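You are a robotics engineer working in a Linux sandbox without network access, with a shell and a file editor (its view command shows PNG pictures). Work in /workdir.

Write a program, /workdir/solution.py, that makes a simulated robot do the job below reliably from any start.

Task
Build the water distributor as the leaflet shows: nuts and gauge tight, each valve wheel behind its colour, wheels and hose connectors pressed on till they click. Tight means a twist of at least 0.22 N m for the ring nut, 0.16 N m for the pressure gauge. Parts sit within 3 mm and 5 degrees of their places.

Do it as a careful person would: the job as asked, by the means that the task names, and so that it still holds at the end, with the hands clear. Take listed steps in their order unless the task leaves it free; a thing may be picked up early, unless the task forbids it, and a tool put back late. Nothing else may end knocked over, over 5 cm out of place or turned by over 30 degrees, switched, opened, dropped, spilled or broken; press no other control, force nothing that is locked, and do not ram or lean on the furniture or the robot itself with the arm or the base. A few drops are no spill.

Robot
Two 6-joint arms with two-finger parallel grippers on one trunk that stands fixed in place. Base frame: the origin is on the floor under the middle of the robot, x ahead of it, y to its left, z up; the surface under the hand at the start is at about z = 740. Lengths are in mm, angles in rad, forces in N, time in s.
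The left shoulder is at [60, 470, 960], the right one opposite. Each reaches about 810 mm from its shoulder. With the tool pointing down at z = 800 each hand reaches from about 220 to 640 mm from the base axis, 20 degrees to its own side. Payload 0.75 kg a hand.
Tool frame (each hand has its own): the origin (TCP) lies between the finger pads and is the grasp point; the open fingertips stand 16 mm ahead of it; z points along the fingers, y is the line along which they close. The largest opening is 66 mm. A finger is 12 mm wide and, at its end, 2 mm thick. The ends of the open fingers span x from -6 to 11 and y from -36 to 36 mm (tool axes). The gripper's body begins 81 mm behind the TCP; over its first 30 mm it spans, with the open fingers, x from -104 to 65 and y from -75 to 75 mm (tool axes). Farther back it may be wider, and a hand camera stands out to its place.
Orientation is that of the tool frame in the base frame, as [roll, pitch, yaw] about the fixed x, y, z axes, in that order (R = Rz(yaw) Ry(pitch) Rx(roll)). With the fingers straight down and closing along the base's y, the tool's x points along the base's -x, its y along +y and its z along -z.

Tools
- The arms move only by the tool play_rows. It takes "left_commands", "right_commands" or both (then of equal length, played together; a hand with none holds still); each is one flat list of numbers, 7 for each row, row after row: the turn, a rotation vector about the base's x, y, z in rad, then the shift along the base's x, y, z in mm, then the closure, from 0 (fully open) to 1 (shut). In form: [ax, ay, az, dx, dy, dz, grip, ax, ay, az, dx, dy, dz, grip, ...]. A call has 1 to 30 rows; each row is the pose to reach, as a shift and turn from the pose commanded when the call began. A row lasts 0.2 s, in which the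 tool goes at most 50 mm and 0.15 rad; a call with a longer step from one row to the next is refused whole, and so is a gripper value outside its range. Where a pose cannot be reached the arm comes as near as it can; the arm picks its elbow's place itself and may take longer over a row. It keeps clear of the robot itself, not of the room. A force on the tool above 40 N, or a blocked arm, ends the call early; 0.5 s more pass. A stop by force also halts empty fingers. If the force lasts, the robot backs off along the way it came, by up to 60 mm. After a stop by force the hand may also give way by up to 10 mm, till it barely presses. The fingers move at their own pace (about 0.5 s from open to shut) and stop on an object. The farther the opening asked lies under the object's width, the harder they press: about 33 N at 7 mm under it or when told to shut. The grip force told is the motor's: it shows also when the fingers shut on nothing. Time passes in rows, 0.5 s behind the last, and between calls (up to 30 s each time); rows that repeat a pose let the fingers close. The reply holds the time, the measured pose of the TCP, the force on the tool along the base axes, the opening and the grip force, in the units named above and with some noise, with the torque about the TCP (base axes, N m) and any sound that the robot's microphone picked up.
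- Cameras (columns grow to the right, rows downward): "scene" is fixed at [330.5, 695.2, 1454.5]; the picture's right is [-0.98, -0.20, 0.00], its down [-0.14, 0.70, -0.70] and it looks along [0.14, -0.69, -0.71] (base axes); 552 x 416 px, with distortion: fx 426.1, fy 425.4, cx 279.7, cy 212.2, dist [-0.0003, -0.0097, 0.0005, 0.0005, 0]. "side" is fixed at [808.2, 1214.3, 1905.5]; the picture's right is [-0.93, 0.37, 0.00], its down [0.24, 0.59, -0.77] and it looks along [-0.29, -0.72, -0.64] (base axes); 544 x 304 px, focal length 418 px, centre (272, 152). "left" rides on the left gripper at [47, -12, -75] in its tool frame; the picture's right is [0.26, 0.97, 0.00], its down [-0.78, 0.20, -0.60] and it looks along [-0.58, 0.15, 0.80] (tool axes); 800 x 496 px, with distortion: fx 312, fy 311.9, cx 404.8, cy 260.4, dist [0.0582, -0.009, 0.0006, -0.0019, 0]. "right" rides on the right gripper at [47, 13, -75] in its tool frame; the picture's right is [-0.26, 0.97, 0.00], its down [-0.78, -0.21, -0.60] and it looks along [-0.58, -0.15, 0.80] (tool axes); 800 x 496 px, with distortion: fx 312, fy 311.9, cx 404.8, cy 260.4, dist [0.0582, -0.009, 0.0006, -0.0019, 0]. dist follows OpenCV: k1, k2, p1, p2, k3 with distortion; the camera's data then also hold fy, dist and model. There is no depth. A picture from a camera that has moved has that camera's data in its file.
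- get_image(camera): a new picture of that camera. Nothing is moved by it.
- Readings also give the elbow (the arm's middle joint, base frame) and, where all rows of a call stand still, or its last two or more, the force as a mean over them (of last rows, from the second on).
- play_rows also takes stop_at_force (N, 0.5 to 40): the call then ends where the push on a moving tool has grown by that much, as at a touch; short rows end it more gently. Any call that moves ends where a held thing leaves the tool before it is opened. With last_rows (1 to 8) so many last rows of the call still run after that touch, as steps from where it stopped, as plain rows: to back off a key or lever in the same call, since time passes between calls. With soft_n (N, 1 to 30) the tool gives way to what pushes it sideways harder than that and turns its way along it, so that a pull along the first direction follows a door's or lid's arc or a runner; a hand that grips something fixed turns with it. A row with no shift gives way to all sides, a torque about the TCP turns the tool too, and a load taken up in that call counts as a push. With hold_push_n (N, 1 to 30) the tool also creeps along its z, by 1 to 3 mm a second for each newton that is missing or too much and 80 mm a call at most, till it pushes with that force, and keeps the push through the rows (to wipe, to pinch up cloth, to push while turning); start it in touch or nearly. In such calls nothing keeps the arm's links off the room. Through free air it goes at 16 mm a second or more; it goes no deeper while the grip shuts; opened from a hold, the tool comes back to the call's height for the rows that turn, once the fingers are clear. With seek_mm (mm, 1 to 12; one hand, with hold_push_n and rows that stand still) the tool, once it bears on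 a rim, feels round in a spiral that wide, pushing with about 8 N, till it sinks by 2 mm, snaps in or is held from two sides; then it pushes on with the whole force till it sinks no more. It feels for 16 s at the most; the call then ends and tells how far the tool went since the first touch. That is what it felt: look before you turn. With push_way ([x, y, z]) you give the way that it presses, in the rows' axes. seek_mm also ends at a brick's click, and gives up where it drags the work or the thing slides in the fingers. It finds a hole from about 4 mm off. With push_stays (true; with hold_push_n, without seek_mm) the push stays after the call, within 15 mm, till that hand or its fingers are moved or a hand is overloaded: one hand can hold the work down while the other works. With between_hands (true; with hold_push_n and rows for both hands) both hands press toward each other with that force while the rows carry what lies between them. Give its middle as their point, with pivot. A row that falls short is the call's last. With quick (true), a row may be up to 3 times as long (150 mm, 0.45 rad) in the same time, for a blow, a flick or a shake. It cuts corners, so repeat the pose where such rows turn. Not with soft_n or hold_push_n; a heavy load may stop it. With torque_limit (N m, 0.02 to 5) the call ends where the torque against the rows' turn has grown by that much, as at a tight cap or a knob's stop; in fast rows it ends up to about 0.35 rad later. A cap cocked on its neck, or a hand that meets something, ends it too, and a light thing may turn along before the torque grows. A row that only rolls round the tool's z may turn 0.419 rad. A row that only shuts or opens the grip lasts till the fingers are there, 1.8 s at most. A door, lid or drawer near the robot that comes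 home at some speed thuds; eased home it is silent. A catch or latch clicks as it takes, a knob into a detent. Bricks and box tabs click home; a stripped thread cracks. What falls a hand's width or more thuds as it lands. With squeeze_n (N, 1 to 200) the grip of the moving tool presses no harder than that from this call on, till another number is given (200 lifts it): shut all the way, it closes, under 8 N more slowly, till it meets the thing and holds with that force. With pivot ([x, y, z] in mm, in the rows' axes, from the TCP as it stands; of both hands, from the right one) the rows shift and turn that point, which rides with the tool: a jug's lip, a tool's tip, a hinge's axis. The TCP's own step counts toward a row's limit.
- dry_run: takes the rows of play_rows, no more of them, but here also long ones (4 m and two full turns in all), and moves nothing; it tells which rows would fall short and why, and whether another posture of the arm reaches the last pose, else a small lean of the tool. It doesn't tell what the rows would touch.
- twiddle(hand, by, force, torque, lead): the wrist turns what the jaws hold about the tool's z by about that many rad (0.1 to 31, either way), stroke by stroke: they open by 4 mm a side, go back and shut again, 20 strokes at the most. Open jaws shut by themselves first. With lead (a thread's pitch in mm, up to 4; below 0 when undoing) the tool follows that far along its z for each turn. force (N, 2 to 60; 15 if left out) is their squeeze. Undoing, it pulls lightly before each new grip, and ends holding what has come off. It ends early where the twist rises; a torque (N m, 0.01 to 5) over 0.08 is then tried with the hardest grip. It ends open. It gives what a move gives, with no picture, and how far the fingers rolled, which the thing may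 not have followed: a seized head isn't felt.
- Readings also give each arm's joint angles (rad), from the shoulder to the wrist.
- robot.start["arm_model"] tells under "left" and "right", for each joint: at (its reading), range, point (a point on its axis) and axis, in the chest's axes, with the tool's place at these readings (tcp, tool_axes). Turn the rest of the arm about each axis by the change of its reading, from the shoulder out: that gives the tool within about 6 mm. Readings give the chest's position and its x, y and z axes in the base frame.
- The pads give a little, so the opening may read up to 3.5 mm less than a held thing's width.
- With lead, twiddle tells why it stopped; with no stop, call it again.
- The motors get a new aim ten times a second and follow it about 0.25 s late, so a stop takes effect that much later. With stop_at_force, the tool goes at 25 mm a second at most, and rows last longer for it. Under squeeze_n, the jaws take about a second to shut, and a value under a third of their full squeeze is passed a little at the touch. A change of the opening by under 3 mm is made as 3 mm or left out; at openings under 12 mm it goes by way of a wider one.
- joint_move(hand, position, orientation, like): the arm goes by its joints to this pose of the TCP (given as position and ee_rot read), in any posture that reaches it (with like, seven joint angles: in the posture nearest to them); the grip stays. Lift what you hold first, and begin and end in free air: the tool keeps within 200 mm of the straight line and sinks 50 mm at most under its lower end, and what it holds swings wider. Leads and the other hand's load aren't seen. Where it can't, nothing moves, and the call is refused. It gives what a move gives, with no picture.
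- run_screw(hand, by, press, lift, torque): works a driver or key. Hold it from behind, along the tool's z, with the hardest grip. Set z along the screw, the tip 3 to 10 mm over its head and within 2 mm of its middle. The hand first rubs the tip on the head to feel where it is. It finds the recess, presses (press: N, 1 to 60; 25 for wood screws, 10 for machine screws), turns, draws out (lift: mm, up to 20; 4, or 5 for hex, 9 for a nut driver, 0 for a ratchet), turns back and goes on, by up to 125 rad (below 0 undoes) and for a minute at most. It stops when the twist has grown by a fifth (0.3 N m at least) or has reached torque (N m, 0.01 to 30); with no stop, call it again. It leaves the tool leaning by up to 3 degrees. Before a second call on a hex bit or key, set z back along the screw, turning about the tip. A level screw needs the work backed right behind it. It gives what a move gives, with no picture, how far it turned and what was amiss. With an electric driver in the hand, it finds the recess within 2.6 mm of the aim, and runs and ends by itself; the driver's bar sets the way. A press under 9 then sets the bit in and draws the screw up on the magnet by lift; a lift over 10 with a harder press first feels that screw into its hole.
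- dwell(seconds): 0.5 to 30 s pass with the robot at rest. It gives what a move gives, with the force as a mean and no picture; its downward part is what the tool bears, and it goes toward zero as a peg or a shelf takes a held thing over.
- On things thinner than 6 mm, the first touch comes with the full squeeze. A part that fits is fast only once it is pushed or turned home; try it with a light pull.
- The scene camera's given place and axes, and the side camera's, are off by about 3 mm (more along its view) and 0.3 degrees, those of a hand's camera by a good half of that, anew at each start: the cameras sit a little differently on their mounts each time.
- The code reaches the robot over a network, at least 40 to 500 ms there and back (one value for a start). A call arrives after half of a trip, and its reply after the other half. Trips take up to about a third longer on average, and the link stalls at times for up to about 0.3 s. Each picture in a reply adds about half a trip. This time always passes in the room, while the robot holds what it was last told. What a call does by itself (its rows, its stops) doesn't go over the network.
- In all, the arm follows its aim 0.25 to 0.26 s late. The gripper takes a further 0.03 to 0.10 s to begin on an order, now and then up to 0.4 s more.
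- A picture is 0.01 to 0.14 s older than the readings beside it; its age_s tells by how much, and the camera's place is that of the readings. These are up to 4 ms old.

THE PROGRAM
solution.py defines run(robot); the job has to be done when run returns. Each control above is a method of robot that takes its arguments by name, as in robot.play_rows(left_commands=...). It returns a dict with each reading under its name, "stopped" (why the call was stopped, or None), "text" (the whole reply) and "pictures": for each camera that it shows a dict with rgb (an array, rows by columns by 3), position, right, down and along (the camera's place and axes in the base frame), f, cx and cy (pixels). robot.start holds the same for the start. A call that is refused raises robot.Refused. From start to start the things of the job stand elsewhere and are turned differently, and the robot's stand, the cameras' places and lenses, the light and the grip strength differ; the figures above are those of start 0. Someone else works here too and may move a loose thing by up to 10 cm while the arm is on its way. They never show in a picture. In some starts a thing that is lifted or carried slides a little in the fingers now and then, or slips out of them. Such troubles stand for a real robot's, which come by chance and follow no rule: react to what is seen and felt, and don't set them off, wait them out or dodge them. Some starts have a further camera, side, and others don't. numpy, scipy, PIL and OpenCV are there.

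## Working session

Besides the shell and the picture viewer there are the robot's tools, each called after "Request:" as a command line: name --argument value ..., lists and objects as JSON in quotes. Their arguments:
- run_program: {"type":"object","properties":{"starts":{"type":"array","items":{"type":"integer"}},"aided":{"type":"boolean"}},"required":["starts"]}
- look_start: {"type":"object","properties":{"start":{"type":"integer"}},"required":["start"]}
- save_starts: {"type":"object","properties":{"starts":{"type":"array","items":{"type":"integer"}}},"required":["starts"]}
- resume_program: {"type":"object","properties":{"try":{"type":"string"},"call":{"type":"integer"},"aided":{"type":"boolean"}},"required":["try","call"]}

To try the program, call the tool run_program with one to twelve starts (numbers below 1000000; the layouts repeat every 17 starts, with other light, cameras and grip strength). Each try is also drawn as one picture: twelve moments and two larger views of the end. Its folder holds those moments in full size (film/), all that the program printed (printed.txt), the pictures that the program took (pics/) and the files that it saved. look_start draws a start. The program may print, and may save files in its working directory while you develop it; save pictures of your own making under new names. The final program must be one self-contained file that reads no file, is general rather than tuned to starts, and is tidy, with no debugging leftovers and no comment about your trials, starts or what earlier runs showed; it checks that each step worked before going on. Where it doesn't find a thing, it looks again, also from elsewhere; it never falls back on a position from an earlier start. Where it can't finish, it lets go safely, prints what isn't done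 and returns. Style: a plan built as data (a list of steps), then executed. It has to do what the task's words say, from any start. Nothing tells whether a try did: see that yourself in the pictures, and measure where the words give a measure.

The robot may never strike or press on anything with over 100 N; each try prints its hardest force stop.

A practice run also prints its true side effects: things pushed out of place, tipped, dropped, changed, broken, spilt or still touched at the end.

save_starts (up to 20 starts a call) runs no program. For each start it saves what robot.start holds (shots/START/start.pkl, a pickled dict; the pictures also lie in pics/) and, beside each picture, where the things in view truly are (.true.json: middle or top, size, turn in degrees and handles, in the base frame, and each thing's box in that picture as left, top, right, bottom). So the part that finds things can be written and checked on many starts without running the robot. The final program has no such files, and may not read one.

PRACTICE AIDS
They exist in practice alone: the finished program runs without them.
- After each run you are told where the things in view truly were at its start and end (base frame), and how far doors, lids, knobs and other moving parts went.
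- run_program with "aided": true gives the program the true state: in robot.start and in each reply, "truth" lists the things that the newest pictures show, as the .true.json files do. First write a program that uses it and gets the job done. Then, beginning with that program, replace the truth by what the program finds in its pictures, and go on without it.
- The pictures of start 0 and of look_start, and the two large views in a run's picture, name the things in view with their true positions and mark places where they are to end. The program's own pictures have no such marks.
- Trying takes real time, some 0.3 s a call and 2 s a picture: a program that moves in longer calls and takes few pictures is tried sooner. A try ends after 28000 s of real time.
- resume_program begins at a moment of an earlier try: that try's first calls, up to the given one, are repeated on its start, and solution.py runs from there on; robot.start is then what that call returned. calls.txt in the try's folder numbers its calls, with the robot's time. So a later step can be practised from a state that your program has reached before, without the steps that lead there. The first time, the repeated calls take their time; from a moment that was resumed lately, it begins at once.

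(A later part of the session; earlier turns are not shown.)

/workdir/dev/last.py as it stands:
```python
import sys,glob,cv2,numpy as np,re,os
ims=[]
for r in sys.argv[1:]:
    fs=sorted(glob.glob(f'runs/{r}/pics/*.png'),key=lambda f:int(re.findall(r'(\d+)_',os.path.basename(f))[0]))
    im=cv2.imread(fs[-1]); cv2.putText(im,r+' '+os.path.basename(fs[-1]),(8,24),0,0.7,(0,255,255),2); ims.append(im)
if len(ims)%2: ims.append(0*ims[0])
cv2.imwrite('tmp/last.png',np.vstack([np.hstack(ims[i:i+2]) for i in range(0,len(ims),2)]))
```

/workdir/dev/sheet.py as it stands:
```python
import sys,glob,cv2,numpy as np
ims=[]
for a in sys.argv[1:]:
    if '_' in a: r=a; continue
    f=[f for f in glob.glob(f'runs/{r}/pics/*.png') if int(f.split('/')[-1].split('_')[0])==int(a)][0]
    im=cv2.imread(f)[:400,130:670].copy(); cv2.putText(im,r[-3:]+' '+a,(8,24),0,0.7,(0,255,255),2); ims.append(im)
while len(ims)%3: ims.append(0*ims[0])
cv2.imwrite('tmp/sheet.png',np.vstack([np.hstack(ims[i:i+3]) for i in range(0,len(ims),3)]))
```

Request:
run_program --starts '[424,412,414,416,423,408]' --aided false

```text
start 424: the program ran to its end; ended at 2205 s after 979 calls; force stops 0; side effects: none; picture: runs/058_start424/film.png
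truly, at the start (base frame, mm): water distributor middle [544.0, -26.0, 767.0], turned -94.0 degrees; valve insert middle [313.0, 111.0, 761.0], turned -7.0 degrees; valve insert middle [404.0, 273.0, 761.0], turned 84.0 degrees; valve insert middle [435.0, -76.0, 761.0], turned -61.0 degrees; valve insert middle [319.0, -110.0, 761.0], turned -119.0 degrees; ring nut middle [378.0, -22.0, 747.0], turned -71.0 degrees; ring nut middle [370.0, -82.0, 747.0], turned -91.0 degrees; ring nut middle [375.0, -137.0, 747.0], turned -86.0 degrees; ring nut middle [373.0, -218.0, 747.0], turned -60.0 degrees; pressure gauge middle [320.0, 267.0, 755.0], turned -92.0 degrees; red valve wheel middle [473.0, 199.0, 749.0], turned 11.0 degrees; blue valve wheel middle [532.0, 195.0, 749.0], turned -61.0 degrees; yellow valve wheel middle [538.0, 282.0, 749.0], turned -74.0 degrees; white valve wheel middle [457.0, 270.0, 749.0], turned -108.0 degrees; hose connector middle [436.0, -145.0, 762.0], turned -90.0 degrees; hose connector middle [466.0, -249.0, 762.0], turned -113.0 degrees
truly, at the end (base frame, mm): water distributor middle [501.0, -26.0, 767.0], turned -93.0 degrees; valve insert middle [528.0, -159.0, 800.0], turned -67.0 degrees; valve insert middle [538.0, 39.0, 800.0], turned 8.0 degrees; valve insert middle [535.0, -28.0, 800.0], turned -61.0 degrees; ring nut middle [538.0, 39.0, 792.0], turned 30.0 degrees; ring nut middle [529.0, -159.0, 792.0], turned 5.0 degrees; ring nut middle [532.0, -93.0, 792.0], turned -115.0 degrees; ring nut middle [535.0, -27.0, 792.0], turned -102.0 degrees; pressure gauge middle [541.0, 105.0, 793.0], turned -110.0 degrees; red valve wheel middle [538.0, 39.0, 820.0], turned -49.0 degrees; blue valve wheel middle [535.0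, -28.0, 820.0], turned -16.0 degrees; yellow valve wheel middle [532.0, -93.0, 820.0], turned -90.0 degrees; white valve wheel middle [528.0, -159.0, 820.0], turned 44.0 degrees; hose connector middle [484.0, 41.0, 792.0], turned 30.0 degrees; hose connector middle [481.0, -25.0, 793.0], turned -171.0 degrees; hose connector middle [475.0, -156.0, 793.0], turned 143.0 degrees
The distributor is built.

start 412: the program ran to its end; ended at 2201 s after 1030 calls; force stops 0; side effects: none; picture: runs/058_start412/film.png
truly, at the start (base frame, mm): water distributor middle [601.0, 82.0, 767.0], turned -90.0 degrees; valve insert middle [637.0, 334.0, 761.0], turned 87.0 degrees; valve insert middle [398.0, 372.0, 761.0], turned 34.0 degrees; valve insert middle [369.0, -9.0, 761.0], turned -22.0 degrees; valve insert middle [734.0, 313.0, 761.0], turned 6.0 degrees; ring nut middle [420.0, 93.0, 747.0], turned -21.0 degrees; ring nut middle [489.0, 46.0, 747.0], turned -61.0 degrees; ring nut middle [486.0, -142.0, 747.0], turned -66.0 degrees; ring nut middle [394.0, -127.0, 747.0], turned -81.0 degrees; pressure gauge middle [440.0, 440.0, 755.0], turned -98.0 degrees; red valve wheel middle [675.0, 450.0, 749.0], turned -76.0 degrees; blue valve wheel middle [491.0, 366.0, 749.0], turned -79.0 degrees; yellow valve wheel middle [586.0, 350.0, 749.0], turned -94.0 degrees; white valve wheel middle [502.0, 460.0, 749.0], turned 61.0 degrees; hose connector middle [476.0, -60.0, 762.0], turned -90.0 degrees; hose connector middle [431.0, -226.0, 762.0], turned -113.0 degrees
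truly, at the end (base frame, mm): water distributor middle [522.0, 106.0, 767.0], turned -102.0 degrees; valve insert middle [542.0, 35.0, 800.0], turned 12.0 degrees; valve insert middle [569.0, 164.0, 800.0], turned -57.0 degrees; valve insert middle [555.0, 100.0, 800.0], turned -54.0 degrees; valve insert middle [528.0, -29.0, 800.0], turned 5.0 degrees; ring nut middle [555.0, 100.0, 792.0], turned -42.0 degrees; ring nut middle [569.0, 164.0, 792.0], turned -17.0 degrees; ring nut middle [528.0, -30.0, 792.0], turned 33.0 degrees; ring nut middle [542.0, 35.0, 792.0], turned -43.0 degrees; pressure gauge middle [583.0, 229.0, 793.0], turned -134.0 degrees; red valve wheel middle [569.0, 164.0, 820.0], turned -121.0 degrees; blue valve wheel middle [555.0, 100.0, 820.0], turned 87.0 degrees; yellow valve wheel middle [542.0, 35.0, 820.0], turned -34.0 degrees; white valve wheel middle [528.0, -29.0, 820.0], turned -29.0 degrees; hose connector middle [489.0, 46.0, 793.0], turned -165.0 degrees; hose connector middle [516.0, 175.0, 793.0], turned -172.0 degrees
The distributor is built.

start 414: the program ran to its end; ended at 2218 s after 1034 calls; force stops 0; side effects: none; picture: runs/058_start414/film.png
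truly, at the start (base frame, mm): water distributor middle [531.0, 4.0, 767.0], turned -88.0 degrees; valve insert middle [615.0, 270.0, 761.0], turned -62.0 degrees; valve insert middle [486.0, 393.0, 761.0], turned -96.0 degrees; valve insert middle [640.0, -37.0, 761.0], turned 0.0 degrees; valve insert middle [311.0, 209.0, 761.0], turned 150.0 degrees; ring nut middle [354.0, -11.0, 747.0], turned -63.0 degrees; ring nut middle [428.0, -60.0, 747.0], turned -93.0 degrees; ring nut middle [414.0, -123.0, 747.0], turned -64.0 degrees; ring nut middle [354.0, -210.0, 747.0], turned -66.0 degrees; pressure gauge middle [362.0, 286.0, 755.0], turned -111.0 degrees; red valve wheel middle [668.0, 232.0, 749.0], turned 104.0 degrees; blue valve wheel middle [472.0, 225.0, 749.0], turned -120.0 degrees; yellow valve wheel middle [537.0, 244.0, 749.0], turned -110.0 degrees; white valve wheel middle [576.0, 332.0, 749.0], turned -81.0 degrees; hose connector middle [464.0, -231.0, 762.0], turned -118.0 degrees; hose connector middle [348.0, -315.0, 762.0], turned -70.0 degrees
truly, at the end (base frame, mm): water distributor middle [476.0, 18.0, 767.0], turned -87.0 degrees; valve insert middle [510.0, 21.0, 800.0], turned -65.0 degrees; valve insert middle [507.0, 86.0, 800.0], turned 23.0 degrees; valve insert middle [518.0, -111.0, 800.0], turned -50.0 degrees; valve insert middle [514.0, -45.0, 800.0], turned -91.0 degrees; ring nut middle [506.0, 86.0, 792.0], turned -58.0 degrees; ring nut middle [518.0, -111.0, 792.0], turned 22.0 degrees; ring nut middle [510.0, 20.0, 792.0], turned -11.0 degrees; ring nut middle [514.0, -45.0, 792.0], turned -110.0 degrees; pressure gauge middle [503.0, 152.0, 793.0], turned -105.0 degrees; red valve wheel middle [507.0, 86.0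, 820.0], turned 119.0 degrees; blue valve wheel middle [510.0, 21.0, 820.0], turned -105.0 degrees; yellow valve wheel middle [514.0, -45.0, 820.0], turned -65.0 degrees; white valve wheel middle [518.0, -111.0, 820.0], turned -20.0 degrees; hose connector middle [453.0, 83.0, 793.0], turned -28.0 degrees; hose connector middle [456.0, 17.0, 793.0], turned 139.0 degrees
insert 3: the insert is not on its seat
The distributor is built.

start 416: the program ran to its end; ended at 2158 s after 1030 calls; force stops 0; side effects: none; picture: runs/058_start416/film.png
truly, at the start (base frame, mm): water distributor middle [572.0, -31.0, 767.0], turned -93.0 degrees; valve insert middle [664.0, 287.0, 761.0], turned 101.0 degrees; valve insert middle [312.0, 59.0, 761.0], turned -176.0 degrees; valve insert middle [329.0, 308.0, 761.0], turned -107.0 degrees; valve insert middle [314.0, 202.0, 761.0], turned 143.0 degrees; ring nut middle [331.0, -23.0, 747.0], turned -105.0 degrees; ring nut middle [464.0, -88.0, 747.0], turned -85.0 degrees; ring nut middle [408.0, -34.0, 747.0], turned -103.0 degrees; ring nut middle [334.0, -119.0, 747.0], turned -90.0 degrees; pressure gauge middle [402.0, 312.0, 755.0], turned 61.0 degrees; red valve wheel middle [530.0, 359.0, 749.0], turned -96.0 degrees; blue valve wheel middle [475.0, 270.0, 749.0], turned -116.0 degrees; yellow valve wheel middle [622.0, 188.0, 749.0], turned -67.0 degrees; white valve wheel middle [578.0, 254.0, 749.0], turned -102.0 degrees; hose connector middle [442.0, -151.0, 756.0], turned -128.0 degrees; hose connector middle [422.0, -311.0, 762.0], turned -78.0 degrees
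truly, at the end (base frame, mm): water distributor middle [500.0, -26.0, 767.0], turned -92.0 degrees; valve insert middle [529.0, -158.0, 800.0], turned -79.0 degrees; valve insert middle [536.0, 40.0, 800.0], turned -41.0 degrees; valve insert middle [534.0, -27.0, 800.0], turned 27.0 degrees; valve insert middle [531.0, -92.0, 800.0], turned 67.0 degrees; ring nut middle [537.0, 39.0, 792.0], turned 6.0 degrees; ring nut middle [529.0, -158.0, 792.0], turned 161.0 degrees; ring nut middle [534.0, -27.0, 792.0], turned -38.0 degrees; ring nut middle [532.0, -93.0, 792.0], turned -134.0 degrees; pressure gauge middle [539.0, 105.0, 793.0], turned 31.0 degrees; red valve wheel middle [536.0, 40.0, 820.0], turned -6.0 degrees; blue valve wheel middle [534.0, -27.0, 820.0], turned 106.0 degrees; yellow valve wheel middle [531.0, -92.0, 820.0], turned -101.0 degrees; white valve wheel middle [529.0, -158.0, 820.0], turned 166.0 degrees; hose connector middle [478.0, -90.0, 793.0], turned 177.0 degrees; hose connector middle [480.0, -24.0, 793.0], turned 117.0 degrees
The distributor is built.

start 423: the program ran to its end; ended at 2284 s after 1054 calls; force stops 0; side effects: none; picture: runs/058_start423/film.png
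truly, at the start (base frame, mm): water distributor middle [558.0, -13.0, 767.0], turned -92.0 degrees; valve insert middle [341.0, 141.0, 761.0], turned 176.0 degrees; valve insert middle [332.0, 72.0, 761.0], turned 52.0 degrees; valve insert middle [463.0, -2.0, 750.0], turned 64.0 degrees; valve insert middle [301.0, -103.0, 761.0], turned 72.0 degrees; ring nut middle [337.0, -31.0, 747.0], turned -93.0 degrees; ring nut middle [439.0, -40.0, 747.0], turned 108.0 degrees; ring nut middle [426.0, -109.0, 747.0], turned -93.0 degrees; ring nut middle [324.0, -217.0, 747.0], turned -77.0 degrees; pressure gauge middle [344.0, 263.0, 755.0], turned -84.0 degrees; red valve wheel middle [642.0, 350.0, 749.0], turned -92.0 degrees; blue valve wheel middle [439.0, 245.0, 749.0], turned 33.0 degrees; yellow valve wheel middle [561.0, 267.0, 749.0], turned -79.0 degrees; white valve wheel middle [415.0, 331.0, 749.0], turned -57.0 degrees; hose connector middle [475.0, -246.0, 756.0], turned -126.0 degrees; hose connector middle [474.0, -333.0, 762.0], turned -76.0 degrees
truly, at the end (base frame, mm): water distributor middle [526.0, -29.0, 767.0], turned -88.0 degrees; valve insert middle [563.0, -93.0, 800.0], turned 176.0 degrees; valve insert middle [560.0, -27.0, 800.0], turned 9.0 degrees; valve insert middle [564.0, -159.0, 800.0], turned 137.0 degrees; valve insert middle [557.0, 39.0, 800.0], turned 145.0 degrees; ring nut middle [557.0, 39.0, 792.0], turned 8.0 degrees; ring nut middle [560.0, -27.0, 792.0], turned 161.0 degrees; ring nut middle [565.0, -159.0, 792.0], turned 27.0 degrees; ring nut middle [562.0, -93.0, 792.0], turned -133.0 degrees; pressure gauge middle [555.0, 105.0, 793.0], turned -101.0 degrees; red valve wheel middle [557.0, 39.0,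 820.0], turned -167.0 degrees; blue valve wheel middle [560.0, -27.0, 820.0], turned 107.0 degrees; yellow valve wheel middle [563.0, -93.0, 820.0], turned -135.0 degrees; white valve wheel middle [564.0, -159.0, 820.0], turned 48.0 degrees; hose connector middle [511.0, -161.0, 793.0], turned 178.0 degrees; hose connector middle [506.0, -29.0, 793.0], turned -136.0 degrees
The distributor is built.

start 408: the program ran to its end; ended at 1787 s after 860 calls; force stops 0; side effects: none; picture: runs/058_start408/film.png
truly, at the start (base frame, mm): water distributor middle [451.0, -60.0, 767.0], turned -86.0 degrees; valve insert middle [288.0, 175.0, 761.0], turned 114.0 degrees; valve insert middle [309.0, 373.0, 761.0], turned 42.0 degrees; valve insert middle [269.0, -16.0, 761.0], turned -71.0 degrees; valve insert middle [261.0, 66.0, 750.0], turned 99.0 degrees; ring nut middle [289.0, -73.0, 747.0], turned -86.0 degrees; ring nut middle [300.0, -139.0, 747.0], turned -100.0 degrees; ring nut middle [330.0, -222.0, 747.0], turned -74.0 degrees; ring nut middle [314.0, -288.0, 747.0], turned -89.0 degrees; pressure gauge middle [344.0, 281.0, 755.0], turned -106.0 degrees; red valve wheel middle [513.0, 277.0, 749.0], turned -178.0 degrees; blue valve wheel middle [403.0, 194.0, 749.0], turned -94.0 degrees; yellow valve wheel middle [524.0, 188.0, 749.0], turned -70.0 degrees; white valve wheel middle [458.0, 164.0, 749.0], turned -83.0 degrees; hose connector middle [377.0, -307.0, 762.0], turned -96.0 degrees; hose connector middle [383.0, -371.0, 756.0], turned 41.0 degrees
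truly, at the end (base frame, mm): water distributor middle [451.0, -61.0, 767.0], turned -86.0 degrees; valve insert middle [490.0, -124.0, 800.0], turned 53.0 degrees; valve insert middle [480.0, 8.0, 800.0], turned -169.0 degrees; valve insert middle [485.0, -58.0, 800.0], turned -130.0 degrees; valve insert middle [495.0, -189.0, 800.0], turned -145.0 degrees; ring nut middle [480.0, 8.0, 792.0], turned 21.0 degrees; ring nut middle [490.0, -124.0, 792.0], turned -15.0 degrees; ring nut middle [485.0, -58.0, 792.0], turned -103.0 degrees; ring nut middle [495.0, -189.0, 792.0], turned -16.0 degrees; pressure gauge middle [475.0, 74.0, 793.0], turned -131.0 degrees; red valve wheel middle [480.0, 8.0, 820.0], turned -73.0 degrees; blue valve wheel middle [485.0, -58.0, 820.0], turned -48.0 degrees; yellow valve wheel middle [490.0, -124.0, 820.0], turned -42.0 degrees; white valve wheel middle [495.0, -189.0, 820.0], turned -41.0 degrees; hose connector middle [426.0, 4.0, 793.0], turned -167.0 degrees; hose connector middle [436.0, -127.0, 793.0], turned -180.0 degrees
The distributor is built.
```

```bash
cd /workdir && cmp solution.py tmp/solution_057.py && echo same; ls runs/058_start414/pics | grep png | sed 's/.png//; s/_right/R/; s/_left/L/' | sort -n | awk '$0+0>80 && $0+0<480{printf "%s ",$0}'; python3 dev/last.py 058_start424 058_start412 058_start414 058_start416 058_start423 058_start408
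```

```text
same
082R 085R 088R 095R 103R 110R 119L 126R 172L 173R 176L 183L 207L 209L 216L 239L 242L 249L 273L 279L 282L 284L 286L 288L 290L 292L 294L 297L 299L 301L 303L 305L 307L 309L 314R 316R 318R 320R 323R 325R 327R 329R 331R 333R 335R 337R 340R 342R 344R 346R 363R 365R 371R 395R 399L 405L 
```

View /workdir/tmp/last.png

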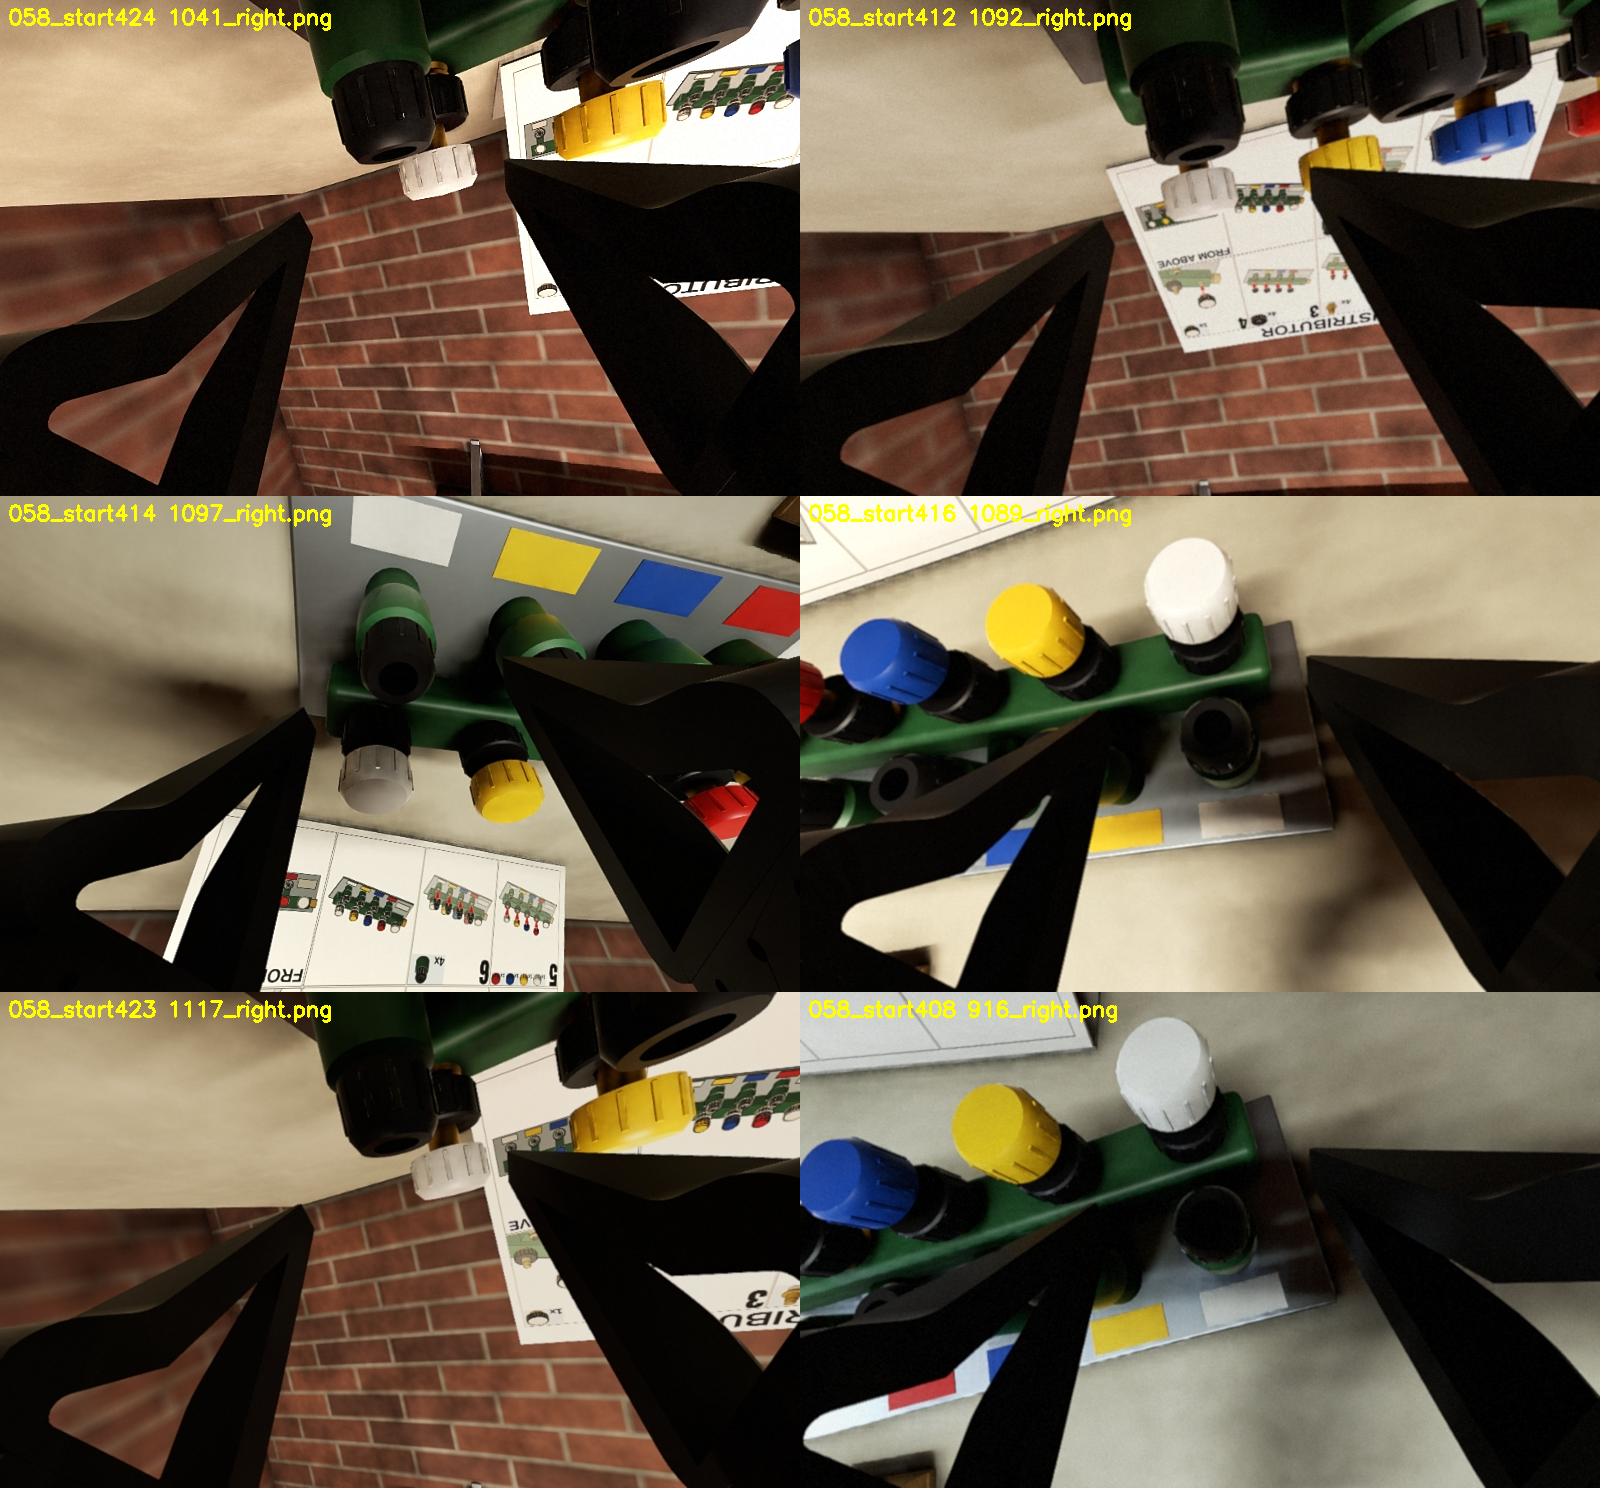

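```bash
cd /workdir && python3 dev/sheet.py 058_start414 249 273 363; ls runs/057_start409/pics | grep png | sed 's/.png//; s/_right/R/; s/_left/L/' | sort -n | awk '$0+0>80 && $0+0<440{printf "%s ",$0}'; echo; for r in runs/057_start* runs/058_start*; do cmp -s $r/solution.py solution.py && echo -n "same "; done; grep -nE "open\(|pickle|truth|import os|\.load|imread|imwrite" solution.py
```

```text
082R 086R 094R 103L 110R 158L 159R 163L 169L 193L 196L 203L 227L 230R 238L 240L 242L 245L 247L 249L 251L 253L 255L 258L 260L 262L 264L 266L 268L 273R 275R 277R 279R 281R 284R 286R 288R 290R 292R 294R 296R 299R 301R 303R 307R 313R 335R 338L 345L 352R 359R 382R 386L 395L 
same same same same same same same same same same same same 1098:    def open(self):
```

View /workdir/tmp/sheet.png

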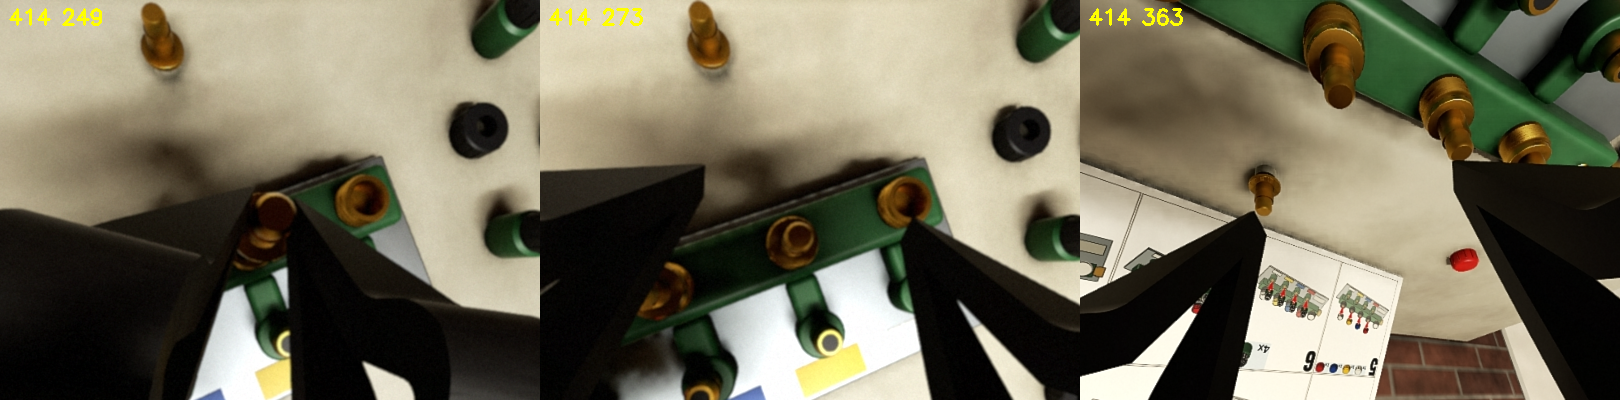

